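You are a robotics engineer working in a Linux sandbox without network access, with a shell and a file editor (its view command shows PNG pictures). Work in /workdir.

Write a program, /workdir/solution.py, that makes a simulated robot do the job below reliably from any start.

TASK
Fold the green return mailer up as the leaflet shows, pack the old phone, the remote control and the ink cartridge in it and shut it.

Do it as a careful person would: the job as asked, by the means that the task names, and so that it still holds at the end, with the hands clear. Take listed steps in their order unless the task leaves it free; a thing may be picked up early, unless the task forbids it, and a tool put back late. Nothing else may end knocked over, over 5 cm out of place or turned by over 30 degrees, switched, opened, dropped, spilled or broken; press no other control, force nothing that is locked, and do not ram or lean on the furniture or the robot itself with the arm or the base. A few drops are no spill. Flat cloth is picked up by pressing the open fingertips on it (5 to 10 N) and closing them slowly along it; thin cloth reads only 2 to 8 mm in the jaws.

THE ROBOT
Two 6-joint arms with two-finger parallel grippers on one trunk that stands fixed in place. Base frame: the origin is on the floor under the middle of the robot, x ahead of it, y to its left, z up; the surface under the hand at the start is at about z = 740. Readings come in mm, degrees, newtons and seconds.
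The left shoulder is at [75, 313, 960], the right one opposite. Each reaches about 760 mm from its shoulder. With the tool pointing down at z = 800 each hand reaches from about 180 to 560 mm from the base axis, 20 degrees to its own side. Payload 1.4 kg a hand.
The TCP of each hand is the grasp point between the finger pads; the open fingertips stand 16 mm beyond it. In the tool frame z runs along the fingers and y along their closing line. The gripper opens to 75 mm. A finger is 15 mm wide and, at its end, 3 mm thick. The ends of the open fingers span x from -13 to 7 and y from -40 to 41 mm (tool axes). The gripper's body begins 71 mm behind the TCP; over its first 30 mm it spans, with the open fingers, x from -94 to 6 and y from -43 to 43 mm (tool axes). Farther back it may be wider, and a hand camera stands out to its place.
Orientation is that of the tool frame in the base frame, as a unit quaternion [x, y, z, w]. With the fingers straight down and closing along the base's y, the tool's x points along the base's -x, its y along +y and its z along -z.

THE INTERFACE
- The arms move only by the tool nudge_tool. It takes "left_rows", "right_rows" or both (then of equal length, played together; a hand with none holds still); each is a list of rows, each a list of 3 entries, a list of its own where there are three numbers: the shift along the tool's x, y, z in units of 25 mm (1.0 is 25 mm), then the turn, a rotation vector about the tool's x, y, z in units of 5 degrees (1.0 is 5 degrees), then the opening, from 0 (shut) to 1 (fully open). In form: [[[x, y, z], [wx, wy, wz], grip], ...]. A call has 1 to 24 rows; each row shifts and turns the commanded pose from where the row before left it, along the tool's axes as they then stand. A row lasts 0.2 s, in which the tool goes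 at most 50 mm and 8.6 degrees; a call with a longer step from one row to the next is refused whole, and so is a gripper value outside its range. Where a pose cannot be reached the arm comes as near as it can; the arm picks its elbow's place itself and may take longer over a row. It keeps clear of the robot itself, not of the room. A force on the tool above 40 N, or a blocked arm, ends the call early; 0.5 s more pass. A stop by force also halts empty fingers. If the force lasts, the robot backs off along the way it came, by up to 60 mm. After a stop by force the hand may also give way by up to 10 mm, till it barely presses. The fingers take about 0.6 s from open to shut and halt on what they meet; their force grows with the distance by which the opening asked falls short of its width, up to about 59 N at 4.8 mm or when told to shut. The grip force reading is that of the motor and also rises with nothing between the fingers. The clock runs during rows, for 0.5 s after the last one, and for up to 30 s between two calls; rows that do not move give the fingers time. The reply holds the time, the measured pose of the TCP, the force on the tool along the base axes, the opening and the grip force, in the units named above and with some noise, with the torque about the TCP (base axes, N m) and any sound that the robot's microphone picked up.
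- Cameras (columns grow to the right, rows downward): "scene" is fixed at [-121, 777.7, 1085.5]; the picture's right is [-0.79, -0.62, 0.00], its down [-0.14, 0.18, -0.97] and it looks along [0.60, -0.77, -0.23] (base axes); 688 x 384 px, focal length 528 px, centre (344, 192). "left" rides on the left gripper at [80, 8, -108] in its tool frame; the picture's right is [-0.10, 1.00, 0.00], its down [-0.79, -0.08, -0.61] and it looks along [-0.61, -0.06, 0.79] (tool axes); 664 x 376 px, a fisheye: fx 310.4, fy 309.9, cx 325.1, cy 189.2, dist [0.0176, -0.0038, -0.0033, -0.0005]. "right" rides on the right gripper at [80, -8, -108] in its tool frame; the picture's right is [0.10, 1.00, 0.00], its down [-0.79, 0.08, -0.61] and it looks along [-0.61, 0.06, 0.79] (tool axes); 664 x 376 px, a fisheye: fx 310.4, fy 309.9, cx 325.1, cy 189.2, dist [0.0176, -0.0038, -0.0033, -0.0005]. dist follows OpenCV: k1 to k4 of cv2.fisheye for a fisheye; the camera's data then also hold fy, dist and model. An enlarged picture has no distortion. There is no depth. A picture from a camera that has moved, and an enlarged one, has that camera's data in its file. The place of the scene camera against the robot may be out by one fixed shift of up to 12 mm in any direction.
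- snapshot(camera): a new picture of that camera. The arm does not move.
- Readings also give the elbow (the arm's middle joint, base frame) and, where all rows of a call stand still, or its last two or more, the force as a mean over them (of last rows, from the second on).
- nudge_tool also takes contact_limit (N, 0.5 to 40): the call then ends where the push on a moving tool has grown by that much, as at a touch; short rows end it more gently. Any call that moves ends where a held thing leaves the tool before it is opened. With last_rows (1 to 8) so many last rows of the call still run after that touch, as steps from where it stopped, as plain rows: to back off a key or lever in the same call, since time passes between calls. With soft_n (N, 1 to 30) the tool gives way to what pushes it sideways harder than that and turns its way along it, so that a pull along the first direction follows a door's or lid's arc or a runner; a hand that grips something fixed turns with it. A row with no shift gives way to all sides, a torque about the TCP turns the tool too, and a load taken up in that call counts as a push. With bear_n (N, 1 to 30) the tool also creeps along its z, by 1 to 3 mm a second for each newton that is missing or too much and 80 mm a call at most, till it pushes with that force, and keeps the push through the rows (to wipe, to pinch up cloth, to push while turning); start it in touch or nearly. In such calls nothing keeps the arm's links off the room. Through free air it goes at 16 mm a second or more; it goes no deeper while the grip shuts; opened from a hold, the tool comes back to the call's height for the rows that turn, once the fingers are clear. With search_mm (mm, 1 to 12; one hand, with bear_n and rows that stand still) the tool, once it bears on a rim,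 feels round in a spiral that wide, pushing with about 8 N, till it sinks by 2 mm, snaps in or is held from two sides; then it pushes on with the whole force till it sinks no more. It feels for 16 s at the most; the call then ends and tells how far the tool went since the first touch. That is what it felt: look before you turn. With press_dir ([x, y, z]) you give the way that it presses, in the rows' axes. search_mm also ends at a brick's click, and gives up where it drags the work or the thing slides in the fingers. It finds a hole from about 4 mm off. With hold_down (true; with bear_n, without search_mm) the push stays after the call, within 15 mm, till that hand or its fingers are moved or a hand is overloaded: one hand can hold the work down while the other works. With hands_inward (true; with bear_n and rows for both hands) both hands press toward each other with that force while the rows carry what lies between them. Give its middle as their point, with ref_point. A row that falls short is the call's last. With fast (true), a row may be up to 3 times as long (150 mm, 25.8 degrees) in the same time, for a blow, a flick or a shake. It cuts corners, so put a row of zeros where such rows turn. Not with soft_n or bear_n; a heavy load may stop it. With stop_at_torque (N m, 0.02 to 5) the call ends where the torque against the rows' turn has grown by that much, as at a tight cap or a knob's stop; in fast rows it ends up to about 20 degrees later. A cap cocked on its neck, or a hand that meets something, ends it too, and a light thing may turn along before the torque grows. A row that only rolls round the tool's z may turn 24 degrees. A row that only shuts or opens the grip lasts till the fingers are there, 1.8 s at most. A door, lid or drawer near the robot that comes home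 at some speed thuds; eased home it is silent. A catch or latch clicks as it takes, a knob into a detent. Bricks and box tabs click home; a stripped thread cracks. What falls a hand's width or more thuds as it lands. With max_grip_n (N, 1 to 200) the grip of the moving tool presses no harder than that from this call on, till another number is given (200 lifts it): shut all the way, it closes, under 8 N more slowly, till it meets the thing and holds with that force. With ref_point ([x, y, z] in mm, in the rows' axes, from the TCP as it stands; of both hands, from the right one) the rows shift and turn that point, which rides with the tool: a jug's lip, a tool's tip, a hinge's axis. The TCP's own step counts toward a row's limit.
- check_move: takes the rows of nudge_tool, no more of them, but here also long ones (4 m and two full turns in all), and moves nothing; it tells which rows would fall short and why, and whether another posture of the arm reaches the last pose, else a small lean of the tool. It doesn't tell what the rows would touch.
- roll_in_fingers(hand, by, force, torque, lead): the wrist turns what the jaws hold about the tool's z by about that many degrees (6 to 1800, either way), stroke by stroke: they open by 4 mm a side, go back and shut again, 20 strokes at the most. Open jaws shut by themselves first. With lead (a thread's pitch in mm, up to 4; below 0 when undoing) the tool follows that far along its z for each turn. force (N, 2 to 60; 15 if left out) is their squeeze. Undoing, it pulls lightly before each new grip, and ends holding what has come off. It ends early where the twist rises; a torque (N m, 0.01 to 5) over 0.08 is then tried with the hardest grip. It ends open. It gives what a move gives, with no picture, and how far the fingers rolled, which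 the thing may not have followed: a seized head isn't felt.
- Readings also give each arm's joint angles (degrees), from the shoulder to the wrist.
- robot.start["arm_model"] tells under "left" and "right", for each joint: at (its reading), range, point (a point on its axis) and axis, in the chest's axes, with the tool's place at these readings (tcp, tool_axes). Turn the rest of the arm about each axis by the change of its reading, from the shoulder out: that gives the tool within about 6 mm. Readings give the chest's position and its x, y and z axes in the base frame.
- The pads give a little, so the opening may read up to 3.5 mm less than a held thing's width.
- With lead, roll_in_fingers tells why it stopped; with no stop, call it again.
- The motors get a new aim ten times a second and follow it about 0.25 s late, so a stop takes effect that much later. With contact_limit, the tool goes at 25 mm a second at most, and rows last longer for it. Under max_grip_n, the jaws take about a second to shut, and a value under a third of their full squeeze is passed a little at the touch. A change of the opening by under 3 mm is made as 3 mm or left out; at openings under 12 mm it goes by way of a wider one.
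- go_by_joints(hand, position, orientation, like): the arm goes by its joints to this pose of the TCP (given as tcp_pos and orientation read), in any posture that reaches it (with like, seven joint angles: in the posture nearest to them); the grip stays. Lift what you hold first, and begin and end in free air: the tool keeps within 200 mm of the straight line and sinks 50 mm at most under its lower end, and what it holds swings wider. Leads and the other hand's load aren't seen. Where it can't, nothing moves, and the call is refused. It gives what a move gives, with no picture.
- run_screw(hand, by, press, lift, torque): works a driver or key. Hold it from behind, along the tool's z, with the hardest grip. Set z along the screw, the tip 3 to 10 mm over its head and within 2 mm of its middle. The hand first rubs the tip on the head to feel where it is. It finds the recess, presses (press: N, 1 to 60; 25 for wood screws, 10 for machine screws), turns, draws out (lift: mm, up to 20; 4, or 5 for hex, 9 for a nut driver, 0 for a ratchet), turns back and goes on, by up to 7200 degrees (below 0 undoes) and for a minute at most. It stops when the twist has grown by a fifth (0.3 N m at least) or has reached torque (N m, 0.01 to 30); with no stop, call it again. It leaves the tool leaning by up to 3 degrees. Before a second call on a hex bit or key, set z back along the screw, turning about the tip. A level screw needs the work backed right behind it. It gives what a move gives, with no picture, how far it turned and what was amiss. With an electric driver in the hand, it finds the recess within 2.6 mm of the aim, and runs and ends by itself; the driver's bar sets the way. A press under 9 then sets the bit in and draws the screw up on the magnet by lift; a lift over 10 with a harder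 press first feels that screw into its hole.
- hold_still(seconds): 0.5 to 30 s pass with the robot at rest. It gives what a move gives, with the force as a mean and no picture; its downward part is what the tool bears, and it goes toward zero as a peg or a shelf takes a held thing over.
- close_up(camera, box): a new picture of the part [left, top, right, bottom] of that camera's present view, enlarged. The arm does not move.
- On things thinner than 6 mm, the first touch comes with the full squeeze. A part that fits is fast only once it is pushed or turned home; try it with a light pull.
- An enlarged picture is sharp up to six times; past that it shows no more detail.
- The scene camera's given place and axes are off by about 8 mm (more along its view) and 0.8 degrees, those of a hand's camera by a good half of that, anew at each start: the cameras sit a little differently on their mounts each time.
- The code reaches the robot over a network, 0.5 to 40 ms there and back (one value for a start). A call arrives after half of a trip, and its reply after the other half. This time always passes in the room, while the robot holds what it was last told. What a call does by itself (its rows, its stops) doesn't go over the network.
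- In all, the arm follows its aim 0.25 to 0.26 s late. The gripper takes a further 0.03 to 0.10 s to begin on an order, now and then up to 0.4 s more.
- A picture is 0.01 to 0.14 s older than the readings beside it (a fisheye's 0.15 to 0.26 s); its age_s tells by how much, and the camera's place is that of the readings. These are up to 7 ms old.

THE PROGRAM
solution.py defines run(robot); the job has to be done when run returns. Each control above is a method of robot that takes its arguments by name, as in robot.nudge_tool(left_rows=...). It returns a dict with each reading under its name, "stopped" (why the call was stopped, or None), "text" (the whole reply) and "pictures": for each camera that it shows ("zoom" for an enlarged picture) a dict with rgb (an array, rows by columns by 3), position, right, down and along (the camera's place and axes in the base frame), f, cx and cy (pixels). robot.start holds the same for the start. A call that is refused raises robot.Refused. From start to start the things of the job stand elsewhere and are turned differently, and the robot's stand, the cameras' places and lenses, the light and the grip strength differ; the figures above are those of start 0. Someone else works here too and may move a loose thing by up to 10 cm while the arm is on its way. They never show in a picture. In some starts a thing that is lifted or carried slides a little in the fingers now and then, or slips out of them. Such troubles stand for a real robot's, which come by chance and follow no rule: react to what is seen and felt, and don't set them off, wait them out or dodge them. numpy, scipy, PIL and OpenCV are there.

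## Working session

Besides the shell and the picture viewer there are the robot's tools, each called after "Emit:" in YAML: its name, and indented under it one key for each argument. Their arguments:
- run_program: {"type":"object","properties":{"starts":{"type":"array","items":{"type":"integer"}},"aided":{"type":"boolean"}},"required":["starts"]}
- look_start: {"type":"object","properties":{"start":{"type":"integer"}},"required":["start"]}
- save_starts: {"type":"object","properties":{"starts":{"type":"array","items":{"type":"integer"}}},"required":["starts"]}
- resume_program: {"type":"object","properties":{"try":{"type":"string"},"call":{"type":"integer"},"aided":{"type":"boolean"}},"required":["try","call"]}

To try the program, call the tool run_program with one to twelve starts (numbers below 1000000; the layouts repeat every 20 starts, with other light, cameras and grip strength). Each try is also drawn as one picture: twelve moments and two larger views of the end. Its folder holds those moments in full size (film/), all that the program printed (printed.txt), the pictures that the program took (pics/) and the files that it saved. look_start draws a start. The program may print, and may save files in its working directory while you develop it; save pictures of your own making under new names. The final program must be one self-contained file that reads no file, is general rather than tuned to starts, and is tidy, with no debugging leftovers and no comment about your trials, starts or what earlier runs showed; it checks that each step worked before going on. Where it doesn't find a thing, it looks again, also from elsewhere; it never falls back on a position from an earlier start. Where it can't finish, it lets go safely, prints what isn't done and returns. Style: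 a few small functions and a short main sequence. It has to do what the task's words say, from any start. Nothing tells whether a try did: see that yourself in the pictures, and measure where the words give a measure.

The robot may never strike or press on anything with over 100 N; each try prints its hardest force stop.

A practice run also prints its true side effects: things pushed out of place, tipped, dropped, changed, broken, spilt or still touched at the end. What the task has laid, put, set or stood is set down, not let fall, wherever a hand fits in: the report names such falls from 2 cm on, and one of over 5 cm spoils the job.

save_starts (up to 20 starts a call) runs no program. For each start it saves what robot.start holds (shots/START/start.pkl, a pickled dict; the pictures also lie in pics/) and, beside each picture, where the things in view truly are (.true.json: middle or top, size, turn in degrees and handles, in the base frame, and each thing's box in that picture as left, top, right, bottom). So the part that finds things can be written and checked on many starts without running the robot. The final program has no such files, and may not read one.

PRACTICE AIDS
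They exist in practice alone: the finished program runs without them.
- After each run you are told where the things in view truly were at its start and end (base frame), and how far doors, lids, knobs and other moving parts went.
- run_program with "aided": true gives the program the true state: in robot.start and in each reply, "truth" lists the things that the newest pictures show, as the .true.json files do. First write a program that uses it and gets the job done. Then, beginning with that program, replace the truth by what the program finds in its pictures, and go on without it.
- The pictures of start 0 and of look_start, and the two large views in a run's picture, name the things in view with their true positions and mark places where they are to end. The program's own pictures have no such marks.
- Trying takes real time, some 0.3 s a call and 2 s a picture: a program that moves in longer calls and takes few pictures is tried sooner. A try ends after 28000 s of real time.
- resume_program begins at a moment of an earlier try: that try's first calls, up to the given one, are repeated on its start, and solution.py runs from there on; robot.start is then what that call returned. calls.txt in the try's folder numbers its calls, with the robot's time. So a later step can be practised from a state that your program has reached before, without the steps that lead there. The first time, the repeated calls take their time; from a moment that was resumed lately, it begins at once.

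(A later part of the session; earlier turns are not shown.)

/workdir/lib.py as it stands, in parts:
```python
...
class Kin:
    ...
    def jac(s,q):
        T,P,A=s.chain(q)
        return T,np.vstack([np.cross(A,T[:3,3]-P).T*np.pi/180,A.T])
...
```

View /workdir/v/a.png

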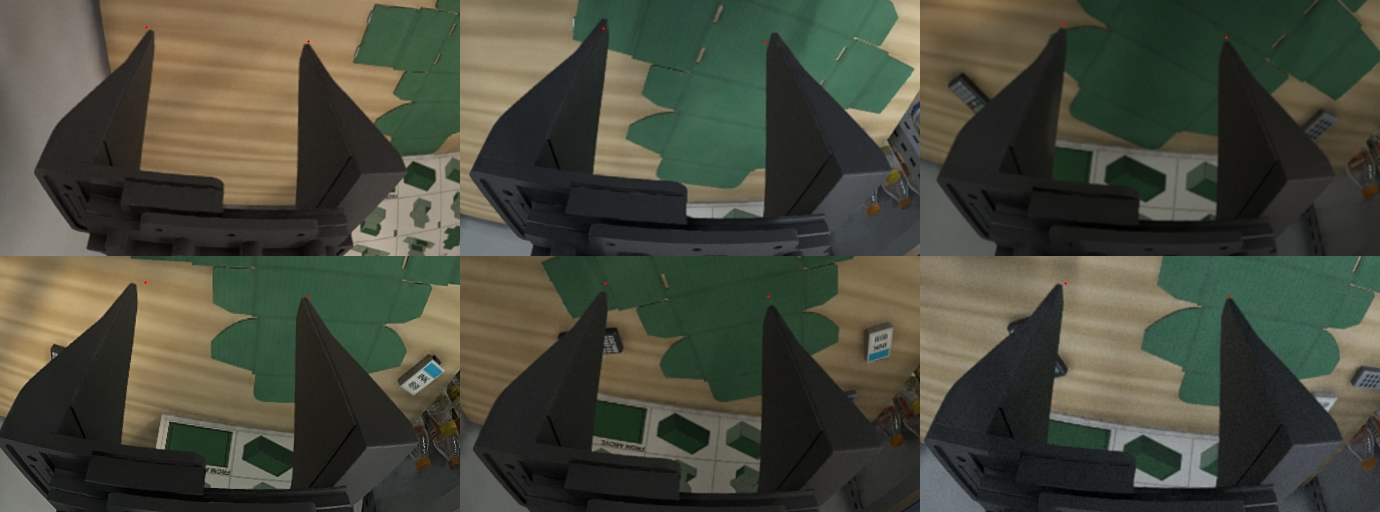

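```bash
cd /workdir
cat > geo.py <<'EOF'
import cv2
import numpy as np
from scipy.optimize import least_squares
from scipy.spatial.transform import Rotation

# ---------------------------------------------------------------- geometry

X, Y, Z = np.eye(3)
DOWN = np.diag([-1.0, 1.0, -1.0])
TABLE = 740.0
HANDS = ("left", "right")
SIDE = {"left": 1, "right": -1}


class Failed(Exception):
    """A step did not work and cannot be put right."""


def unit(v):
    v = np.asarray(v, float)
    return v / np.linalg.norm(v)


def rot(axis, degrees):
    return Rotation.from_rotvec(unit(axis) * np.radians(degrees)).as_matrix()


def rotvec(R):
    return np.degrees(Rotation.from_matrix(R).as_rotvec())


def frame(R=np.eye(3), p=(0, 0, 0)):
    T = np.eye(4)
    T[:3, :3], T[:3, 3] = R, p
    return T


def inv(T):
    return frame(T[:3, :3].T, -T[:3, :3].T @ T[:3, 3])


def apply(T, points):
    return np.asarray(points, float) @ T[:3, :3].T + T[:3, 3]


def hinge(point, axis, degrees):
    R = rot(axis, degrees)
    return frame(R, point - R @ np.asarray(point, float))


def twist(x):
    return frame(Rotation.from_rotvec(np.radians(x[3:6])).as_matrix(), x[:3])


def gap(A, B):
    """Shift and turn that lead from pose A to pose B, in the outer frame."""
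    return np.r_[B[:3, 3] - A[:3, 3], rotvec(B[:3, :3] @ A[:3, :3].T)]


def blend(A, B, t):
    d = gap(A, B) * t
    return frame(twist(d)[:3, :3] @ A[:3, :3], A[:3, 3] + d[:3])


def planar(x, y, yaw, z=TABLE):
    return frame(rot(Z, yaw), (x, y, z))


def heading(T):
    return np.degrees(np.arctan2(T[1, 0], T[0, 0]))


def square(axes):
    u, _, vt = np.linalg.svd(np.array(axes, float).T)
    return u @ vt

EOF
cat > arm.py <<'EOF'
from geo import *
# -------------------------------------------------------------------- arms

JOINTS = [0, 1, 3, 4, 5, 6]
FRICTION = np.array([0.3, 1.25, 0.85, 0.55, 0.8, 0.65])  # degrees that a joint trails its aim
TIP = 16.0


class Arm:
    """Kinematics of one arm, with the errors of its joints and of its camera's mount."""

    def __init__(self, start, name):
        model, chest = start["arm_model"][name], np.array(start["chest position"])
        self.name = name
        self.home = np.array(model["at"])[JOINTS]
        self.range = np.array(model["range"])[JOINTS]
        self.points = np.array(model["point"])[JOINTS] + chest
        self.axes = np.array([unit(model["axis"][j]) for j in JOINTS])
        self.cross = [np.cross(np.eye(3), a) for a in self.axes]
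        self.tool = frame(square(model["tool_axes"]), model["tcp"] + chest)
        self.q = self.home
        self.read(start)
        self.given_mount = inv(self.fk(self.q)) @ camera_pose(start["pictures"][name])
        self.set_errors(np.zeros(18))
        self.grip = 1.0
        self.restart()

    def set_errors(self, errors):
        self.errors = errors
        self.offset, self.shift, self.sag = errors[:6], errors[6:9], errors[9:12]
        self.mount = frame(twist(errors[12:])[:3, :3] @ self.given_mount[:3, :3],
                           self.given_mount[:3, 3] + errors[12:15])

    def read(self, reply):
        pose = frame(Rotation.from_quat(reply[self.name + "_orientation"]).as_matrix(),
                     reply[self.name + "_tcp_pos"])
        self.q = self.ik(pose, np.array(reply[self.name + "_joint angles"])[JOINTS], -5)[0]
        self.width = reply[self.name + "_gripper_width"]
        self.force = np.array(reply[self.name + "_ft_force"])

    def restart(self):
        """Take the present posture as the commanded one."""
        self.aim, self.lead = self.q, np.zeros(6)
        self.command = self.fk(self.q)

    def chain(self, q):
        R, p, points, axes = np.eye(3), np.zeros(3), [], []
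        for point, axis, K, t in zip(self.points, self.axes, self.cross, np.radians(q - self.home)):
            points.append(R @ point + p)
            axes.append(R @ axis)
            R = R @ (np.eye(3) + np.sin(t) * K + (1 - np.cos(t)) * K @ K)
            p = points[-1] - R @ point
        return frame(R, p) @ self.tool, np.array(points), np.array(axes)

    def fk(self, q):
        return self.chain(q)[0]

    def jacobian(self, q):
        T, points, axes = self.chain(q)
        return T, np.vstack([np.radians(np.cross(axes, T[:3, 3] - points).T), axes.T])

    def ik(self, pose, q, margin=0.0):
        weight = np.array([1, 1, 1, 3, 3, 3.0])
        for _ in range(40):
            T, J = self.jacobian(q)
            miss, J = gap(T, pose) * weight, J * weight[:, None]
            if np.linalg.norm(miss) < 0.03:
                break
            step = np.linalg.solve(J.T @ J + 0.02 * np.eye(6), J.T @ miss)
            q = np.clip(q + step * min(1, 20 / np.abs(step).max()),
                        self.range[:, 0] + margin, self.range[:, 1] - margin)
        return q, np.linalg.norm(miss)

    def bend(self, q):
        """True joint angles less the read ones."""
        T, points, axes = self.chain(q)
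        hand = apply(T, (-38, 0, -110))
        load = np.cross(hand - points[1:4], -Z / 300)
        return self.offset + np.r_[0, self.sag * (load * axes[1:4]).sum(1), 0, 0]

    def true(self, q):
        return frame(p=self.shift) @ self.fk(q + self.bend(q))

    def solve(self, pose, q):
        """Joint readings at which the tool truly stands at the pose, and by how much it misses."""
        miss = 0
        for _ in range(2):
            bend = self.bend(q)
            q, miss = self.ik(frame(p=-self.shift) @ pose, q + bend, -4)
            q = q - bend
        kept = np.clip(q, self.range[:, 0] + 2.5, self.range[:, 1] - 2.5)
        return kept, miss + 4 * np.abs(kept - q).sum()

    @property
    def pose(self):
        return self.true(self.q)

    @property
    def goal(self):
        return self.true(self.aim)

    def row(self, aim, lead, grip):
        """The next row toward the given joint aim, and whether it gets there."""
        target = self.fk(aim + lead)
        step = gap(self.command, target)
        part = min(1, 48 / (np.linalg.norm(step[:3]) + 1e-9), 8.3 / (np.linalg.norm(step[3:]) + 1e-9))
        back = self.command[:3, :3].T
        self.command = blend(self.command, target, part)
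        self.aim, self.lead, self.grip = aim, lead, grip
        return [(back @ step[:3] * part / 25).tolist(), (back @ step[3:] * part / 5).tolist(), float(grip)], part == 1

    def lead_for(self, aim):
        """The lead that overcomes each joint's friction on the way to the aim."""
        return np.clip(self.lead + 6 * (aim - self.aim), -FRICTION, FRICTION)


def camera_pose(picture):
    return frame(square([picture["right"], picture["down"], picture["along"]]), picture["position"])


def steps(start, poses, speed):
    """Poses at most `speed` mm apart along a path through the given ones."""
    path = []
    for pose in poses:
        d = gap(start, pose)
        n = int(np.ceil(max(np.linalg.norm(d[:3]) / speed, np.linalg.norm(d[3:]) / min(7, speed / 2), 1e-6)))
        path += [blend(start, pose, (i + 1) / n) for i in range(n)]
        start = pose
    return path


class Rig:
    """The robot: moves in true poses, and keeps what is known of the mailer."""

    def __init__(self, robot):
        self.robot = robot
        self.arms = {name: Arm(robot.start, name) for name in HANDS}
        self.heard = []

    def __getitem__(self, name):
        return self.arms[name]

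    def send(self, rows):
        count = len(next(iter(rows.values())))
        for first in range(0, count, 24):
            reply = self.robot.nudge_tool(**{name + "_rows": r[first:first + 24] for name, r in rows.items()})
            self.reply = reply
            for arm in self.arms.values():
                arm.read(reply)
            if reply["stopped"] or any("out of reach" in key for key in reply):
                for name in rows:
                    self[name].restart()
                raise Failed("a move was cut short: " + reply["text"])

    def play(self, paths, grips={}):
        """Play paths of equal length, one pose to a row."""
        rows = {name: [] for name in paths}
        plans = {}
        for name, path in paths.items():
            q, plans[name] = self[name].aim, []
            for pose in path:
                q, miss = self[name].solve(pose, q)
                if miss > 8:
                    raise Failed("the %s hand cannot reach %s %s" % (name, pose[:3, 3].round(), q.round()))
                plans[name].append(q)
        for aims in zip(*plans.values()):
            leads = [self[name].lead_for(aim) for name, aim in zip(plans, aims)]
            there = False
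            while not there:
                there = True
                for name, aim, lead in zip(plans, aims, leads):
                    row, done = self[name].row(aim, lead, grips.get(name, self[name].grip))
                    rows[name].append(row)
                    there &= done
        self.send(rows)

    def move(self, speed=25, grips={}, **ways):
        """Move one hand or both, each to a pose or through a list of poses; both arrive together."""
        paths = {name: steps(self[name].goal, way if isinstance(way, list) else [way], speed)
                 for name, way in ways.items()}
        count = max(map(len, paths.values()))
        for name, path in paths.items():
            path = [self[name].goal] + path
            at = np.arange(1, count + 1) * (len(path) - 1) / count
            paths[name] = [blend(path[min(int(t), len(path) - 2)], path[min(int(t), len(path) - 2) + 1],
                                 t - min(int(t), len(path) - 2)) for t in at]
        self.play(paths, grips)

    def hold(self, count=1, **grips):
        """Stand still for some rows, with new openings if any are given."""
        self.send({name: [self[name].row(self[name].aim, self[name].lead, grips.get(name, self[name].grip))[0]
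                          for _ in range(count)] for name in grips or HANDS})

    def settle(self, *names, within=0.8, tries=4):
        """In free air: work each joint up to its aim."""
        for _ in range(tries):
            rows = {}
            for name in names:
                arm = self[name]
                off = gap(arm.pose, arm.goal)
                if np.linalg.norm(off[:3]) > within or np.linalg.norm(off[3:]) > within:
                    miss = arm.aim - arm.q
                    lead = np.where(miss * arm.lead > 0, arm.lead + miss, 0.8 * FRICTION * np.sign(miss))
                    lead = np.where(np.abs(miss) > 0.03 + 0.08 * FRICTION, lead, arm.lead)
                    rows[name] = [arm.row(arm.aim, np.clip(lead, -2 * FRICTION, 2 * FRICTION), arm.grip)[0]]
            if not rows:
                return
            self.send(rows)

    def look(self, name):
        """A picture of a hand's camera, with the joint readings that belong to it."""
        picture = self.robot.snapshot(camera=name)["pictures"][name]
        arm = self[name]
        picture["hand"] = name
        picture["q"] = arm.ik(camera_pose(picture) @ inv(arm.given_mount), arm.q, -5)[0]
        return picture

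    def camera(self, picture):
        arm = self[picture["hand"]]
        return arm.true(picture["q"]) @ arm.mount

EOF
cat > eye.py <<'EOF'
from arm import *
# ------------------------------------------------------------------ cameras

def project(picture, points):
    """Pixels of points that are given in the camera's frame."""
    centre = (picture["cx"] - 0.5, picture["cy"] - 0.5)
    if picture.get("model") != "fisheye":
        return points[..., :2] / np.maximum(points[..., 2:], 1e-3) * picture["f"] + centre
    r = np.maximum(np.hypot(points[..., 0], points[..., 1]), 1e-9)
    t = np.minimum(np.arctan2(r, points[..., 2]), 1.6)
    scale = t * np.polyval([*picture["dist"][::-1], 1], t * t) / r
    return points[..., :2] * scale[..., None] * (picture["f"], picture["fy"]) + centre


def rays(picture, pixels):
    """Unit rays of a hand camera's pixels, in the camera's frame."""
    m = (np.asarray(pixels, float) + 0.5 - (picture["cx"], picture["cy"])) / (picture["f"], picture["fy"])
    r = t = np.maximum(np.linalg.norm(m, axis=-1), 1e-9)
    for _ in range(6):
        t = r / np.polyval([*picture["dist"][::-1], 1], t * t)
    return np.concatenate([m * (np.sin(t) / r)[..., None], np.cos(t)[..., None]], -1)


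def sample(image, pixels):
    pixels = pixels.astype(np.float32)
    return cv2.remap(image, pixels[..., 0], pixels[..., 1], cv2.INTER_LINEAR)


def colours(picture):
    """How green and how wooden each pixel is, from 0 to 1, and its brightness."""
    if "colours" not in picture:
        r, g, b = cv2.split(cv2.GaussianBlur(picture["rgb"].astype(np.float32), (0, 0), 0.7))
        green, warm = (g - r) / (g + r + 8), (r - b) / (r + b + 8)
        picture["colours"] = np.dstack([np.clip((green - 0.06) / 0.08, 0, 1),
                                        np.clip((warm - 0.08) / 0.06, 0, 1) * (green < 0.03),
                                        (r + g + b) / 3]).astype(np.float32)
    return picture["colours"]


# --------------------------------------------------------------- flat blank

CARD = 2.8
HALF_OUTLINE = [
    (-119, 0), (-120.5, 5.5), (-124.5, 9.5), (-129.7, 11), (-129.7, 95.3), (-127.4, 97), (-125.4, 122.8),
    (-111.4, 147), (-64, 147), (-60.1, 143), (-60.1, 97), (-57.5, 104), (-57.5, 172), (-53.2, 172.5),
    (-50.6, 249.3), (50.6, 249.3), (53.2, 172.5), (57.5, 172), (57.5, 104), (60.1, 97), (60.1, 143), (64, 147),
    (111.4, 147), (125.4, 122.8), (127.4, 97), (130.3, 94), (130.6, 88), (132.5, 88), (137.5, 105),
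    (143.7, 116), (152.7, 127.4), (165.7, 139.8), (179, 150.7), (209.5, 150.7), (233.2, 87.6), (239.5, 87.4),
    (240.3, 82.4), (285.5, 82.4), (293, 80.8), (299.8, 76.4), (304.2, 69.8), (305.7, 62.4), (305.7, 0)]


def mirrored(half):
    return np.array(half + [(u, -v) for u, v in half[::-1] if v], float)


OUTLINE = mirrored(HALF_OUTLINE)


def along_edges(polygon, step):
    """Points along a polygon's sides, with their outward normals."""
    sense = np.sign(cv2.contourArea(polygon.astype(np.float32), True))
    points, normals = [], []
    for a, b in zip(polygon, np.roll(polygon, -1, 0)):
        length = np.linalg.norm(b - a)
        if length >= 6:
            n, d = max(1, int((length - 3) / step)), (b - a) / length
            points += [(*(a + d * (1.5 + (i + 0.5) / n * (length - 3))), 0) for i in range(n)]
            normals += [(sense * d[1], -sense * d[0], 0)] * n
    return np.array(points), np.array(normals)


def fit_blank(picture, pose, spans=(30, 18, 10, 5, 3)):
    """Refine the flat blank's pose in the camera's frame on its outline: pose, covariance, edge count."""
    points, normals = along_edges(OUTLINE, 4)
    points = points + CARD * Z
    image, first = colours(picture), pose
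    for span in spans:
        p = project(picture, apply(pose, points))
        along = project(picture, apply(pose, points + np.cross(Z, normals))) - p
        out = project(picture, apply(pose, points + normals)) - p
        n = along[:, ::-1] * (1, -1) / (np.linalg.norm(along, axis=1, keepdims=True) + 1e-9)
        n *= np.sign((n * out).sum(1, keepdims=True))
        s = np.arange(-span - 6, span + 6.1, 0.5)
        strip, s = sample(image, p[:, None] + s[:, None] * n[:, None]), s[12:-12]

        def mean(channel, a, b):
            return np.mean([strip[:, 12 + d:12 + d + len(s), channel] for d in range(a, b + 1)], 0)

        drop = np.clip(mean(0, -3, -1) - mean(0, 1, 3), 0, 1)
        score = drop * (mean(0, -8, -2) * mean(1, 6, 12) > 0.4) * (1 - 0.5 * np.abs(s) / span)
        near = drop * (np.abs(s - s[score.argmax(1), None]) <= 1.5)
        seen = score.max(1) > 0.2
        if seen.sum() < 20:
            return pose, None, 0
        found = (p + n * ((near * s).sum(1) / (near.sum(1) + 1e-9))[:, None])[seen]

        def misses(x):
            moved = twist(x) @ pose
            return np.r_[((project(picture, apply(moved, points[seen])) - found) * n[seen]).sum(1),
                         gap(first, moved) / (60, 60, 60, 10, 10, 10)]

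        fit = least_squares(misses, np.zeros(6), loss="cauchy", f_scale=max(0.5, span / 6), max_nfev=10)
        pose = twist(fit.x) @ pose
    return pose, np.linalg.inv(fit.jac.T @ fit.jac), int((np.abs(fit.fun[:-6]) < 0.8).sum())


def finger_tips(pictures, arm):
    """Pixels of the two open fingertips: the tops of what stays dark in all pictures."""
    light = np.max([colours(p)[..., 2] / np.percentile(colours(p)[..., 2], 80) for p in pictures], 0)
    tips = []
    for x, y in project(pictures[0], apply(inv(arm.given_mount), FINGER_TIPS)):
        left, top = int(x) - 30, int(y) - 30
        patch = cv2.resize(light[top:top + 70, left:left + 60], None, fx=4, fy=4, interpolation=cv2.INTER_CUBIC)
        dark = patch < (np.percentile(patch, 5) + np.percentile(patch, 70)) / 2
        _, labels, stats, _ = cv2.connectedComponentsWithStats(dark.astype(np.uint8))
        rows, columns = np.nonzero(labels == 1 + stats[1:, cv2.CC_STAT_AREA].argmax())
        end = rows < rows.min() + 12
        tips.append((left + (columns[end].mean() + 0.5) / 4 - 0.5, top + rows.min() / 4 - 0.5))
    return np.array(tips)


FINGER_TIPS = np.array([(5.5, -38.8, TIP), (5.5, 38.8, TIP)])
ERROR_SIZE = np.array([0.7, 0.7, 0.7, 2, 2, 2, 3, 3, 2, 0.5, 0.5, 0.5, 3, 3, 3, 0.5, 0.5, 0.5])


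def calibrate(rig, views, tips, box):
    """Fit both arms' errors and the blank's pose to views of the flat blank."""
    floor = np.diag([0.6, 0.6, 0.6, 0.15, 0.15, 0.15]) ** 2
    weights = [np.linalg.cholesky(np.linalg.inv(view["spread"] + floor)).T for view in views]

    def misses(x):
        for i, name in enumerate(HANDS):
            rig[name].set_errors(x[3 + 18 * i:21 + 18 * i].copy())
        out = [x[3:] / np.tile(ERROR_SIZE, 2)]
        for view, weight in zip(views, weights):
            off = inv(rig.camera(view)) @ planar(*x[:3]) @ inv(view["blank"])
            out.append(weight @ gap(np.eye(4), off))
        for name, (picture, pixels) in tips.items():
            out.append((project(picture, apply(inv(rig[name].mount), FINGER_TIPS)) - pixels).ravel() / 0.4)
        return np.concatenate(out)

    x = np.r_[box[0, 3], box[1, 3], heading(box), rig["left"].errors, rig["right"].errors]
    fit = least_squares(misses, x, loss="soft_l1", f_scale=2, max_nfev=10)
    return planar(*fit.x[:3]), misses(fit.x)

EOF
cat > t.py <<'EOF'
from eye import *
import pickle,time
np.set_printoptions(precision=2,suppress=True,linewidth=200)
class R: pass
for run in('005_start5','005_start10'):
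    D=pickle.load(open(f'runs/{run}/log2.pkl','rb'));r=R();r.start=D['start'];rig=Rig(r)
    b=[t for t in r.start['truth'] if t['name']=='green return mailer'][0]
    B=planar(*b['centre'][:2],b['yaw']+90)
    V={h:[] for h in HANDS}
    for e in D['log']:
        p=e['pic'];p['hand']=e['h'];a=rig[e['h']];a.read(e['r']);p['q']=a.ik(camera_pose(p)@inv(a.given_mount),a.q,-5)[0]
        p['blank'],p['spread'],n=fit_blank(p,inv(rig.camera(p))@B);p['w']=a.width
        if n>60: V[e['h']].append(p)
    tips={h:(V[h][0],finger_tips([p for p in V[h] if p['w']>70],rig[h])) for h in HANDS}
    for N in(4,7,22):
        t=time.time()
        for h in HANDS: rig[h].set_errors(np.zeros(18))
        box,res=calibrate(rig,V['left'][:N]+V['right'][:N],tips,B)
        E=np.array([gap(rig[p['hand']].true(p['q']),box@inv(p['blank'])@inv(rig[p['hand']].mount)) for h in HANDS for p in V[h]])
        print(run,N,len(E),round(time.time()-t,1),gap(B,box),'rms',np.sqrt((E**2).mean(0)),'tipres',res[-8:]*.4)
    for h in HANDS: print(rig[h].errors)
EOF
python3 t.py
```

```text
005_start5 4 44 0.6 [-5.39 -1.62  0.    0.    0.   -0.72] rms [1.44 1.5  0.93 0.26 0.17 0.25] tipres [ 1.01  0.63 -0.04  3.15  1.54  0.   -1.14 -0.07]
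005_start5 7 44 0.9 [-2.43 -0.74  0.    0.    0.   -1.  ] rms [1.62 2.4  1.71 0.58 0.41 0.29] tipres [ 0.73 -0.2  -3.54 -4.03  5.07 -0.18 -1.13  0.13]
005_start5 22 44 3.2 [-3.68 -1.25  0.    0.    0.   -0.78] rms [1.09 1.87 1.15 0.28 0.22 0.22] tipres [ 0.5  -1.15 -4.51 -5.17  4.02 -0.32 -1.1   0.31]
[-0.41  0.65 -0.46  1.47 -1.25  0.1   1.63  0.5   0.02  0.07  0.19  0.42  2.99 -1.23  1.17 -0.25  0.51  1.84]
[-0.16  1.2  -0.37  2.25  1.27  0.27  2.02  0.74 -0.21 -0.55  0.47  0.6  -1.82  0.96  2.08  0.22  0.23 -0.3 ]
005_start10 4 44 0.5 [-0.31 -0.13  0.    0.    0.   -0.6 ] rms [1.83 2.59 1.88 0.61 0.39 0.26] tipres [-0.28 -0.12  0.09  0.66  4.23  0.3  -1.83 -0.57]
005_start10 7 44 1.0 [-2.36 -1.91  0.    0.    0.   -0.97] rms [1.31 1.33 1.04 0.24 0.17 0.23] tipres [ 0.66 -0.08 -0.85  0.37  1.61  0.12 -1.39 -0.05]
005_start10 22 44 2.7 [-1.32 -0.57  0.    0.    0.   -0.74] rms [1.06 1.48 1.04 0.24 0.14 0.22] tipres [ 0.43  0.38 -0.47  1.81  1.37  0.36 -4.09 -0.38]
[ 0.27 -0.81 -0.08 -0.39  0.22  0.55  0.08  0.93  0.44  0.29  0.5   1.03 -0.79 -0.2  -2.72 -0.09 -0.43 -0.28]
[-1.38  0.33 -0.1   1.18 -0.99  3.42  1.23 -0.37  0.06 -0.18  0.44  0.52 -0.45  1.    1.25  0.06 -0.39  0.35]
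```

```bash
cd /workdir; cat >> geo.py <<'EOF'

def minimise(misses, x, soft, rounds):
    """Gauss-Newton that discounts misses beyond `soft`: the best x, its misses and its covariance."""
    x = np.array(x, float)
    for _ in range(rounds):
        r = misses(x)
        J = np.array([(misses(x + d) - r) / 0.01 for d in 0.01 * np.eye(len(x))]).T
        for _ in range(4):
            weighted = J.T / (1 + (r / soft) ** 2)
            step = -np.linalg.solve(weighted @ J, weighted @ r)
            x, r = x + step, r + J @ step
    return x, misses(x), np.linalg.inv(weighted @ J)

EOF
sed -i '/^from scipy.optimize/d' geo.py
python3 - <<'EOF'
import re
s=open('/workdir/eye.py').read()
s=s.replace('''        fit = least_squares(misses, np.zeros(6), loss="cauchy", f_scale=max(0.5, span / 6), max_nfev=10)
        pose = twist(fit.x) @ pose
    return pose, np.linalg.inv(fit.jac.T @ fit.jac), int((np.abs(fit.fun[:-6]) < 0.8).sum())''','''        x, left, spread = minimise(misses, np.zeros(6), max(0.5, span / 6), 2)
        pose = twist(x) @ pose
    return pose, spread, int((np.abs(left[:-6]) < 0.8).sum())''')
s=s.replace('''    fit = least_squares(misses, x, loss="soft_l1", f_scale=2, max_nfev=10)
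    return planar(*fit.x[:3]), misses(fit.x)''','''    x, left, _ = minimise(misses, minimise(misses, x, 30, 1)[0], 3, 2)
    return planar(*x[:3]), left''')
open('/workdir/eye.py','w').write(s)
EOF
python3 t.py
```

```text
005_start5 4 44 0.3 [-8.26 -3.05  0.    0.    0.   -0.85] rms [1.26 1.45 1.   0.28 0.19 0.25] tipres [ 0.9   0.08 -0.58 -0.1   1.02  0.05 -0.68 -0.08]
005_start5 7 44 0.4 [-10.29  -3.92   0.     0.     0.    -0.83] rms [0.97 1.01 0.98 0.24 0.18 0.23] tipres [ 1.2   0.03 -1.78  0.02  3.65  0.13 -0.23 -0.06]
005_start5 22 44 1.3 [-10.84  -3.46   0.     0.     0.    -0.78] rms [0.78 0.87 0.8  0.23 0.14 0.21] tipres [ 2.36  0.04 -0.77  0.1   2.43  0.24 -0.52  0.11]
[ 0.06 -0.47  0.23  1.58 -1.38 -1.26 -0.03  0.68 -0.82  0.35  0.13  1.26  4.56 -5.24  3.57 -0.32  0.17  0.08]
[ 0.05 -0.78  0.73  2.21  1.17  0.07  0.03 -0.68 -1.06  0.08  0.72  0.76 -2.32  1.91  3.83  0.27  0.09  0.09]
005_start10 4 44 0.3 [-2.42 -1.16  0.    0.    0.   -0.7 ] rms [1.51 1.75 1.3  0.33 0.18 0.21] tipres [ 0.38 -0.11 -0.37  0.12  0.8   0.01 -0.68 -0.1 ]
005_start10 7 44 0.4 [-3.46 -1.82  0.    0.    0.   -0.73] rms [1.39 1.29 1.07 0.24 0.17 0.23] tipres [ 0.58 -0.13 -1.17  0.29  1.63  0.14 -1.25  0.02]
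005_start10 22 44 1.3 [-3.56 -0.74  0.    0.    0.   -0.62] rms [0.76 1.09 0.94 0.22 0.16 0.21] tipres [ 0.84 -0.03 -1.76  0.34  0.92  0.51 -3.29  0.09]
[ 0.49 -0.63 -0.05 -0.69  0.21  1.33 -2.31  2.8   0.22  0.37  0.29  1.23 -0.74  0.47 -4.39 -0.16 -0.32  0.15]
[-0.92 -0.64  0.63  0.95 -1.02  3.84  2.31 -2.8   0.51  0.24  0.32  1.08 -0.73  0.79  2.46  0.05 -0.5   0.25]
```

```bash
cd /workdir; cat > t2.py <<'EOF'
from eye import *
import eye,pickle,time
from PIL import Image
np.set_printoptions(precision=2,suppress=True,linewidth=200)
class R: pass
tl=[]
for run in('005_start5','005_start10'):
    D=pickle.load(open(f'runs/{run}/log2.pkl','rb'));r=R();r.start=D['start'];rig=Rig(r)
    for h in HANDS:
        O=[e['pic'] for e in D['log'] if e['h']==h and e['r'][h+'_gripper_width']>70]
        S=[e['pic'] for e in D['log'] if e['h']==h and e['r'][h+'_gripper_width']<5]
        print([e['r'][h+'_gripper_width'] for e in D['log'] if e['h']==h][:6])
        to=finger_tips(O,rig[h]);F=eye.FINGER_TIPS;eye.FINGER_TIPS=np.array([[5.5,0,16.]]);ts=finger_tips(S,rig[h]);eye.FINGER_TIPS=F
        ro=rays(O[0],to)@rig[h].given_mount[:3,:3].T;rs=rays(O[0],ts)@rig[h].given_mount[:3,:3].T
        # depth for half separation 38.8
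        A=np.c_[-ro[0],ro[1]];d=np.linalg.lstsq(A,[0,77.6,0],rcond=None)[0]
        mid=(ro[0]*d[0]+ro[1]*d[1])/2
        print(run,h,to.ravel(),ts.ravel(),'mid',mid+rig[h].given_mount[:3,3],'shut',rs[0]*np.linalg.norm(mid)+rig[h].given_mount[:3,3],'dir',ro[1]*d[1]-ro[0]*d[0])
        m=np.max([p['rgb'] for p in O],0)
        for x,y in to:
            t=cv2.resize(m[int(y)-6:int(y)+24,int(x)-15:int(x)+15],None,fx=5,fy=5,interpolation=cv2.INTER_CUBIC)
            cv2.circle(t,(int((x-int(x)+15.5)*5),int((y-int(y)+6.5)*5)),2,(255,0,0),-1);tl.append(t)
Image.fromarray(np.hstack(tl)).save('v/a.png')
M=[]
for s in range(20):
    d=pickle.load(open(f'shots/{s}/start.pkl','rb'));r=R();r.start=d;rig=Rig(r)
    for h in HANDS:
        p=d['pictures'][h];to=finger_tips([p],rig[h]);ro=rays(p,to)@rig[h].given_mount[:3,:3].T
        A=np.c_[-ro[0],ro[1]];k=np.linalg.lstsq(A,[0,77.6,0],rcond=None)[0]
        M.append(np.r_[(ro[0]*k[0]+ro[1]*k[1])/2+rig[h].given_mount[:3,3],ro[1]*k[1]-ro[0]*k[0]])
M=np.array(M);ok=(np.abs(M[:,3])<1.5)&(np.abs(M[:,5])<1.5)&(np.abs(M[:,:3]-np.median(M[:,:3],0)).max(1)<9)
print(ok.sum(),M[ok].mean(0),M[ok].std(0))
EOF
python3 t2.py
```

```text
[75.0, 0.0, 0.0, 75.0, 0.0, 0.0]
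005_start5 left [251.58 173.25 418.4  159.75] [330.97 122.5 ] mid [2.2  4.3  9.85] shut [19.43  4.39 19.59] dir [ 0.19 77.6   0.13]
[75.0, 0.0, 0.0, 75.0, 0.0, 0.0]
005_start5 right [238.23 147.5  408.81 161.75] [324.11 153.5 ] mid [ 9.   -1.76  9.9 ] shut [ 9.12 -2.04  9.99] dir [-0.03 77.6  -0.02]
[74.9, 0.0, 0.0, 74.9, 0.0, 0.0]
005_start10 left [241.96 153.5  404.25 138.75] [321.42 145.  ] mid [ 8.2  -0.29 18.68] shut [ 8.34 -0.44 18.74] dir [ 0.31 77.6   0.18]
[74.9, 0.0, 0.0, 74.9, 0.0, 0.0]
005_start10 right [239.41 146.25 408.87 160.  ] [325.89 151.  ] mid [ 9.44  0.07 11.06] shut [ 9.98  0.24 11.37] dir [ 0.22 77.6   0.13]
24 [ 6.9  -0.43 14.34 -0.13 77.6  -0.08] [3.38 2.67 3.86 0.47 0.01 0.28]
```

View /workdir/v/a.png

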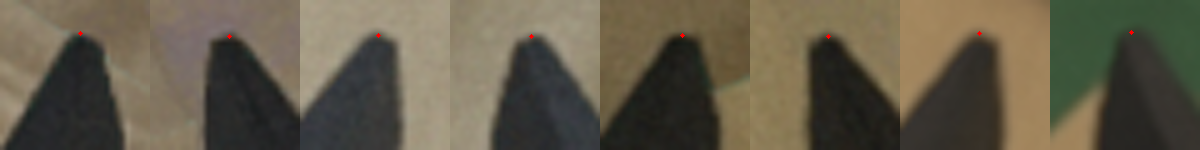

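```bash
cd /workdir; sed -i 's/FINGER_TIPS = np.array(\[(5.5, -38.8, TIP), (5.5, 38.8, TIP)\])/FINGER_TIPS = np.array([(6, -39.4, TIP), (6, 39.4, TIP)])/' eye.py
cat > dev.py <<'EOF'
from eye import *
import pickle, glob, os, time
np.set_printoptions(precision=1, suppress=True, linewidth=220)
LOG=[]
def log(*a):
    with open('log.txt','a') as f: print(*a,file=f)
SHORT={'front wall':'F','back wall':'B','lid':'Lid','tuck flap':'Tuck','left front ear':'lfe','right front ear':'rfe','left back ear':'lbe','right back ear':'rbe',
'left outer wall':'lo','left wall top':'lt','left inner wall':'li','right outer wall':'ro','right wall top':'rt','right inner wall':'ri','left lid wing':'lw','right lid wing':'rw'}
def state(reply):
    if 'truth' not in reply: return ''
    t={x['name']:x for x in reply['truth']};b=t.get('green return mailer')
    s='box %s y%d t%d '%([int(x) for x in b['centre']],b['yaw']+90,b['tilt']) if b else ''
    return s+' '.join('%s=%d'%(v,t['green return mailer '+k]['now']) for k,v in SHORT.items() if 'green return mailer '+k in t)
def say(rig,tag,*hands):
    s=''
    for h in hands:
        a=rig[h];T=inv(rig.box)@a.pose;d=gap(inv(rig.box)@a.goal,T)
        s+=' %s tcp%s off%s w%.1f'%(h[0].upper(),T[:3,3],d[:3],a.width)
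    snd=[l for l in rig.reply['text'].split('\n') if 'sound' in l or 'hear' in l]
    log('%.0f'%rig.reply['time_s'],tag,s,'|',state(rig.reply),*snd)
def mark(rig,name):
    rig.hold()
    robot,rig.robot=rig.robot,None
    pickle.dump(rig,open('ck_%s_%.1f.pkl'%(name,rig.reply['time_s']),'wb'));rig.robot=robot
    log('MARK',name,rig.reply['time_s'])
def restore(robot,path):
    rig=pickle.load(open(glob.glob('/workdir/runs/'+path+'*.pkl')[0],'rb'));rig.robot=robot
    assert abs(rig.reply['time_s']-robot.start['time_s'])<0.3,(rig.reply['time_s'],robot.start['time_s'])
    return rig
def scene(rig,p=(0,0,40),size=160):
    c=rig.robot.start['pictures']['scene'] if 'scene' in rig.robot.start['pictures'] else rig.scene
    P=apply(inv(camera_pose(c)),apply(rig.box,p));x,y=project(c,P);w=size/P[2]*c['f']
    rig.robot.close_up(camera='scene',box=[int(max(0,x-w*1.4)),int(max(0,y-w)),int(min(688,x+w*1.4)),int(min(384,y+w))])
def tool(p,tilt=0,toward=0,yaw=0,at=(0,0,TIP)):
    "tool point `at` on p; body leans by tilt toward the heading `toward`; yaw about the vertical"
    R=rot(rot(Z,toward)@Y,tilt)@rot(Z,yaw)@DOWN
    return frame(R,np.array(p,float)-R@np.array(at,float))
def prepare(robot):
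    rig=Rig(robot);rig.scene={k:v for k,v in robot.start['pictures']['scene'].items() if k!='rgb'}
    b=[t for t in robot.start['truth'] if t['name']=='green return mailer'][0]
    box=planar(*b['centre'][:2],b['yaw']+90)
    rig.move(left=tool((280,250,920)),right=tool((280,-250,920)),speed=40)
    views=[];tips={}
    for h in HANDS:
        s=SIDE[h];mine=[]
        for p,tilt,toward,yaw in (((290,130,900),0,0,0),((250,120,810),25,90,-20),((400,100,820),20,0,-80),((330,20,830),25,150,-30),((380,150,800),15,-90,30),((260,50,850),10,180,-100),((420,190,860),30,60,-60)):
            rig.move(**{h:tool((p[0],s*p[1],p[2]),tilt,s*toward,s*yaw)},speed=40);rig.hold(1)
            v=rig.look(h);v['blank'],v['spread'],n=fit_blank(v,inv(rig.camera(v))@box);mine.append(v)
            log(h,n,gap(box,rig.camera(v)@v['blank']))
            if n>60: views.append(v)
        tips[h]=(mine[0],finger_tips(mine,rig[h]))
        rig.move(**{h:tool((280,s*280,880))},speed=40)
    rig.box,res=calibrate(rig,views,tips,box)
    log('box',gap(box,rig.box),'res',np.abs(res[36:]).max(),res[-8:]*.4)
    return rig
EOF
cat > build.py <<'EOF'
import sys,re
out=''
for f in sys.argv[1:]:
    out+=re.sub(r'^from (geo|arm|eye|dev|card|job|things|fold) import \*\n','',open(f).read(),flags=re.M)+'\n'
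open('solution.py','w').write(out)
EOF
cat > exp.py <<'EOF'
def run(robot):
    rig=prepare(robot);B=rig.box
    robot.snapshot(camera='scene')
    mark(rig,'cal')
    for h in HANDS:
        s=SIDE[h]
        rig.move(**{h:B@tool((0,s*40,20),0,0,-s*0)},grips={h:0});rig.settle(h);say(rig,'above',h)
        rig.move(**{h:B@tool((0,s*40,8))});rig.settle(h);say(rig,'above',h)
        for z in (5,3,1,-2,-6):
            rig.move(**{h:B@tool((0,s*40,z))});say(rig,'down %d'%z,h)
        if h=='right': rig.move(**{h:B@tool((0,s*40,40))})
        else: rig.move(**{h:[B@tool((0,s*40,40)),B@tool((0,s*260,100))]})
    F=(0,39,TIP)
    def fin(v,z,tilt=25): return B@tool((0,v,z),tilt,-90,0,at=(0,-37.5,TIP))
    rig.move(right=fin(-262,30),grips={'right':1})
    rig.move(left=[B@tool((0,40,40)),B@tool((0,40,-5))]);say(rig,'pin','left')
    rig.move(right=fin(-260,6));rig.settle('right')
    rig.move(right=fin(-260,-1),speed=4);say(rig,'down','right')
    mark(rig,'edge')
    for v,z in((-254,-1),(-248,-1),(-242,0),(-236,1),(-236,5),(-236,10),(-234,20),(-225,40)):
        rig.move(right=fin(v,z),speed=3);say(rig,'%d %d'%(v,z),'right','left')
        if z in(1,20): rig.look('right');robot.snapshot(camera='scene')
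EOF
python3 build.py geo.py arm.py eye.py dev.py exp.py
```

```text
(no output)
```

Emit:
run_program:
  starts: [5]
  aided: true

```text
start 5: the program crashed; ended at 55 s after 47 calls; force stops 0; side effects: none; picture: runs/006_start5/film.png
truly, at the start (base frame, mm): green return mailer middle [303.0, 58.0, 741.0], turned -92.0 degrees; old phone middle [527.0, -242.0, 748.0], turned -64.0 degrees; green return mailer inside top [307.0, 57.0, 743.0], turned -92.0 degrees; remote control middle [517.0, 308.0, 748.0], turned -3.0 degrees; ink cartridge middle [599.0, 212.0, 748.0], turned -90.0 degrees; green return mailer right wall top middle [297.0, -117.0, 741.0], turned to 0.0 degrees (shut 90.0, open 0.0); green return mailer right outer wall middle [298.0, -77.0, 741.0], turned to -0.0 degrees (shut 90.0, open 0.0); green return mailer right inner wall middle [295.0, -156.0, 741.0], turned to 0.0 degrees (shut 90.0, open 0.0); green return mailer right back ear middle [390.0, -66.0, 741.0], turned to 0.0 degrees (shut 90.0, open 0.0); green return mailer right front ear middle [207.0, -59.0, 741.0], turned to -0.0 degrees (shut 90.0, open 0.0); green return mailer right lid wing middle [483.0, -63.0, 741.0], turned to 0.0 degrees (shut 90.0, open 0.0); green return mailer back wall middle [397.0, 54.0, 741.0], turned to -0.0 degrees (shut 90.0, open 0.0); green return mailer front wall middle [211.0, 61.0, 741.0], turned to -0.0 degrees (shut 90.0, open 0.0); green return mailer lid middle [488.0, 51.0, 741.0], turned to -0.0 degrees (shut 90.0, open 0.0); green return mailer left inner wall middle [311.0, 271.0, 741.0], turned to 0.0 degrees (shut 90.0, open 0.0); green return mailer left back ear middle [399.0, 174.0, 741.0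], turned to 0.0 degrees (shut 90.0, open 0.0)
truly, at the end (base frame, mm): green return mailer middle [303.0, 58.0, 741.0], turned -92.0 degrees; old phone middle [527.0, -242.0, 748.0], turned -64.0 degrees; green return mailer inside top [307.0, 57.0, 743.0], turned -92.0 degrees; remote control middle [517.0, 308.0, 748.0], turned -3.0 degrees; ink cartridge middle [599.0, 212.0, 748.0], turned -90.0 degrees; green return mailer left inner wall middle [311.0, 271.0, 741.0], turned to 0.0 degrees (shut 90.0, open 0.0); green return mailer left wall top middle [310.0, 232.0, 741.0], turned to 0.0 degrees (shut 90.0, open 0.0); green return mailer left outer wall middle [308.0, 192.0, 741.0], turned to -0.0 degrees (shut 90.0, open 0.0); green return mailer left front ear middle [216.0, 181.0, 741.0], turned to -0.0 degrees (shut 90.0, open 0.0); green return mailer right inner wall middle [295.0, -156.0, 741.0], turned to 0.0 degrees (shut 90.0, open 0.0); green return mailer left back ear middle [399.0, 174.0, 741.0], turned to 0.0 degrees (shut 90.0, open 0.0); green return mailer right wall top middle [297.0, -117.0, 741.0], turned to 0.0 degrees (shut 90.0, open 0.0); green return mailer right outer wall middle [298.0, -77.0, 741.0], turned to -0.0 degrees (shut 90.0, open 0.0); green return mailer front wall middle [211.0, 61.0, 741.0], turned to -0.0 degrees (shut 90.0, open 0.0); green return mailer right front ear middle [207.0, -59.0, 741.0], turned to -0.0 degrees (shut 90.0, open 0.0); green return mailer left lid wing middle [491.0, 165.0, 741.0], turned to 0.0 degrees (shut 90.0, open 0.0)
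truly, parts that move: green return mailer right wall top turns from 90 (shut) to 0 (open) degrees: 0 at the start, 0 to 0 on the way, 0 at the end; green return mailer right outer wall turns from 90 (shut) to 0 (open) degrees: -0 at the start, -0 to -0 on the way, -0 at the end; green return mailer right inner wall turns from 90 (shut) to 0 (open) degrees: 0 at the start, 0 to 0 on the way, 0 at the end; green return mailer right back ear turns from 90 (shut) to 0 (open) degrees: 0 at the start, 0 to 0 on the way, 0 at the end; green return mailer right front ear turns from 90 (shut) to 0 (open) degrees: -0 at the start, -0 to -0 on the way, -0 at the end; green return mailer right lid wing turns from 90 (shut) to 0 (open) degrees: 0 at the start, 0 to 0 on the way, 0 at the end; green return mailer back wall turns from 90 (shut) to 0 (open) degrees: -0 at the start, -0 to -0 on the way, -0 at the end; green return mailer front wall turns from 90 (shut) to 0 (open) degrees: -0 at the start, -0 to -0 on the way, -0 at the end
Traceback (most recent call last):
  File "solution.py", line 514, in run
    mark(rig,'cal')
    ~~~~^^^^^^^^^^^
  File "solution.py", line 478, in mark
    pickle.dump(rig,open('ck_%s_%.1f.pkl'%(name,rig.reply['time_s']),'wb'));rig.robot=robot
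    ~~~~~~~~~~~^^^^^^^^^^^^^^^^^^^^^^^^^^^^^^^^^^^^^^^^^^^^^^^^^^^^^^^^^^^^
_pickle.PicklingError: Can't pickle <class '<run_path>.Rig'>: import of module '<run_path>' failed
```

```bash
cd /workdir; d=$(ls -d runs/* | tail -1); cat $d/log.txt; ls $d $d/pics | grep -v json | tr '\n' ' '
```

```text
left 283 [13.6 -0.7  3.3  0.  -2.4  0.5]
left 193 [ 9.7  0.   4.6 -0.2 -1.7  1. ]
left 157 [ 6.  -8.3 -1.5  0.6 -1.9 -0.2]
left 227 [ 6.9 -9.9 10.  -1.6 -2.2  1.1]
left 151 [ 6.6  2.6  0.4  0.6 -2.7  0.5]
left 147 [  2.8 -19.4   9.5  -1.7  -2.3   0.8]
left 195 [ 5.9 -0.3 -3.3  1.1 -0.8 -0. ]
right 251 [ 3.2 15.2 13.3  2.7 -1.7 -0.6]
right 181 [ 2.4  7.2 16.6  2.7 -2.  -0.7]
right 146 [ 2.5  9.1  5.5  2.5 -1.1 -0.7]
right 187 [-3.4 15.4 13.6  3.4 -1.2 -0.2]
right 117 [ 1.8  9.   7.4  2.3 -2.  -0.8]
right 166 [-6.8 19.1 13.4  3.6  0.1 -0.4]
right 167 [ 8.2  2.6  3.3  1.5 -2.3 -0.9]
box [-11.   -2.5   0.    0.    0.   -0.6] res 3.1917442384016286 [ 0.3  0.  -0.3  0.1  0.4  0.2 -0.2 -0. ]
runs/006_start5: calls.txt ck_cal_55.4.pkl film film.png log.txt pics printed.txt solution.py  runs/006_start5/pics: 000_left.png 000_right.png 000_scene.png 004_left.png 008_left.png 011_left.png 015_left.png 018_left.png 022_left.png 025_left.png 030_right.png 033_right.png 037_right.png 040_right.png 044_right.png 048_right.png 051_right.png 054_scene.png 
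```

```bash
cd /workdir; python3 - <<'EOF'
s=open('dev.py').read()
a=s.index('def mark(');b=s.index('def scene(')
s=s[:a]+'''def mark(rig,name):
    rig.hold()
    d={k:v for k,v in rig.__dict__.items() if k not in('robot','arms')}
    pickle.dump((d,{h:rig[h].__dict__ for h in HANDS}),open('ck_%s_%.1f.pkl'%(name,rig.reply['time_s']),'wb'))
    log('MARK',name,rig.reply['time_s'])
def restore(robot,path=None):
    best=None
    for f in sorted(glob.glob('/workdir/runs/*/ck_*.pkl'),reverse=True):
        if abs(float(f.split('_')[-1][:-4])-robot.start['time_s'])<0.15 and os.path.getsize(f)>0:
            d,arms=pickle.load(open(f,'rb'))
            e=sum(np.abs(np.array(d['reply'][h+'_tcp_pos'])-robot.start[h+'_tcp_pos']).sum() for h in HANDS)
            if best is None or e<best[0]-0.3: best=(e,f,d,arms)
    e,f,d,arms=best;log('restored',f,e)
    rig=Rig.__new__(Rig);rig.__dict__.update(d);rig.robot=robot;rig.arms={}
    for h in HANDS:
        rig.arms[h]=Arm.__new__(Arm);rig[h].__dict__.update(arms[h])
    return rig
'''+s[b:]
s=s.replace("            log(h,n,gap(box,rig.camera(v)@v['blank']))\n","")
open('dev.py','w').write(s)
EOF
cat > last.sh <<'EOF'
#!/bin/bash
# show the log of the newest try (or of $1), with the call numbers of its marks
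d=${1:-$(ls -d /workdir/runs/* | tail -1)}; echo $d; cat $d/log.txt
for f in $d/ck_*.pkl; do [ -e $f ] || continue; t=${f##*_}; t=${t%.pkl}; echo -n "$(basename $f):$(grep " $t s nudge" $d/calls.txt | tail -1 | cut -d' ' -f1) "; done; echo
ls $d/pics | grep -v json | sed 's/.png//' | tail -${2:-14} | tr '\n' ' '
EOF
chmod +x last.sh; python3 build.py geo.py arm.py eye.py dev.py exp.py
```

```text
(no output)
```

Emit:
run_program:
  starts: [5]
  aided: true

```text
start 5: the program ran to its end; ended at 103 s after 96 calls; force stops 0; side effects: return box is still touched; picture: runs/007_start5/film.png
truly, at the start (base frame, mm): green return mailer middle [303.0, 58.0, 741.0], turned -92.0 degrees; old phone middle [527.0, -242.0, 748.0], turned -64.0 degrees; green return mailer inside top [307.0, 57.0, 743.0], turned -92.0 degrees; remote control middle [517.0, 308.0, 748.0], turned -3.0 degrees; ink cartridge middle [599.0, 212.0, 748.0], turned -90.0 degrees; green return mailer right wall top middle [297.0, -117.0, 741.0], turned to 0.0 degrees (shut 90.0, open 0.0); green return mailer right outer wall middle [298.0, -77.0, 741.0], turned to -0.0 degrees (shut 90.0, open 0.0); green return mailer right inner wall middle [295.0, -156.0, 741.0], turned to 0.0 degrees (shut 90.0, open 0.0); green return mailer right back ear middle [390.0, -66.0, 741.0], turned to 0.0 degrees (shut 90.0, open 0.0); green return mailer right front ear middle [207.0, -59.0, 741.0], turned to -0.0 degrees (shut 90.0, open 0.0); green return mailer right lid wing middle [483.0, -63.0, 741.0], turned to 0.0 degrees (shut 90.0, open 0.0); green return mailer back wall middle [397.0, 54.0, 741.0], turned to -0.0 degrees (shut 90.0, open 0.0); green return mailer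 front wall middle [211.0, 61.0, 741.0], turned to -0.0 degrees (shut 90.0, open 0.0); green return mailer lid middle [488.0, 51.0, 741.0], turned to -0.0 degrees (shut 90.0, open 0.0); green return mailer left inner wall middle [311.0, 271.0, 741.0], turned to 0.0 degrees (shut 90.0, open 0.0); green return mailer left back ear middle [399.0, 174.0, 741.0], turned to 0.0 degrees (shut 90.0, open 0.0)
truly, at the end (base frame, mm): green return mailer middle [303.0, 58.0, 741.0], turned -92.0 degrees; old phone middle [527.0, -242.0, 748.0], turned -64.0 degrees; green return mailer inside top [307.0, 57.0, 743.0], turned -92.0 degrees; remote control middle [517.0, 308.0, 748.0], turned -3.0 degrees; ink cartridge middle [599.0, 212.0, 748.0], turned -90.0 degrees; green return mailer right inner wall middle [295.0, -156.0, 742.0], turned to -0.0 degrees (shut 90.0, open 0.0); green return mailer right wall top middle [297.0, -117.0, 742.0], turned to 0.0 degrees (shut 90.0, open 0.0); green return mailer left outer wall middle [308.0, 192.0, 741.0], turned to 0.0 degrees (shut 90.0, open 0.0); green return mailer right outer wall middle [298.0, -77.0, 742.0], turned to 0.0 degrees (shut 90.0, open 0.0); green return mailer front wall middle [211.0, 61.0, 741.0], turned to 0.0 degrees (shut 90.0, open 0.0); green return mailer back wall middle [397.0, 54.0, 741.0], turned to 0.0 degrees (shut 90.0, open 0.0); green return mailer left front ear middle [216.0, 181.0, 742.0], turned to 0.0 degrees (shut 90.0, open 0.0); green return mailer left back ear middle [399.0, 174.0, 741.0], turned to 0.0 degrees (shut 90.0, open 0.0); green return mailer left wall top middle [310.0, 232.0, 742.0], turned to -0.0 degrees (shut 90.0, open 0.0); green return mailer right back ear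 middle [390.0, -66.0, 742.0], turned to 0.0 degrees (shut 90.0, open 0.0); green return mailer right front ear middle [207.0, -59.0, 742.0], turned to 0.0 degrees (shut 90.0, open 0.0)
truly, parts that move: green return mailer right wall top turns from 90 (shut) to 0 (open) degrees: 0 at the start, 0 to 0 on the way, 0 at the end; green return mailer right outer wall turns from 90 (shut) to 0 (open) degrees: -0 at the start, -0 to -0 on the way, 0 at the end; green return mailer right inner wall turns from 90 (shut) to 0 (open) degrees: 0 at the start, 0 to 0 on the way, -0 at the end; green return mailer right back ear turns from 90 (shut) to 0 (open) degrees: 0 at the start, 0 to 0 on the way, 0 at the end; green return mailer right front ear turns from 90 (shut) to 0 (open) degrees: -0 at the start, -0 to -0 on the way, 0 at the end; green return mailer right lid wing turns from 90 (shut) to 0 (open) degrees: 0 at the start, 0 to 0 on the way, 0 at the end; green return mailer back wall turns from 90 (shut) to 0 (open) degrees: -0 at the start, -0 to -0 on the way, 0 at the end; green return mailer front wall turns from 90 (shut) to 0 (open) degrees: -0 at the start, -0 to -0 on the way, 0 at the end
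```

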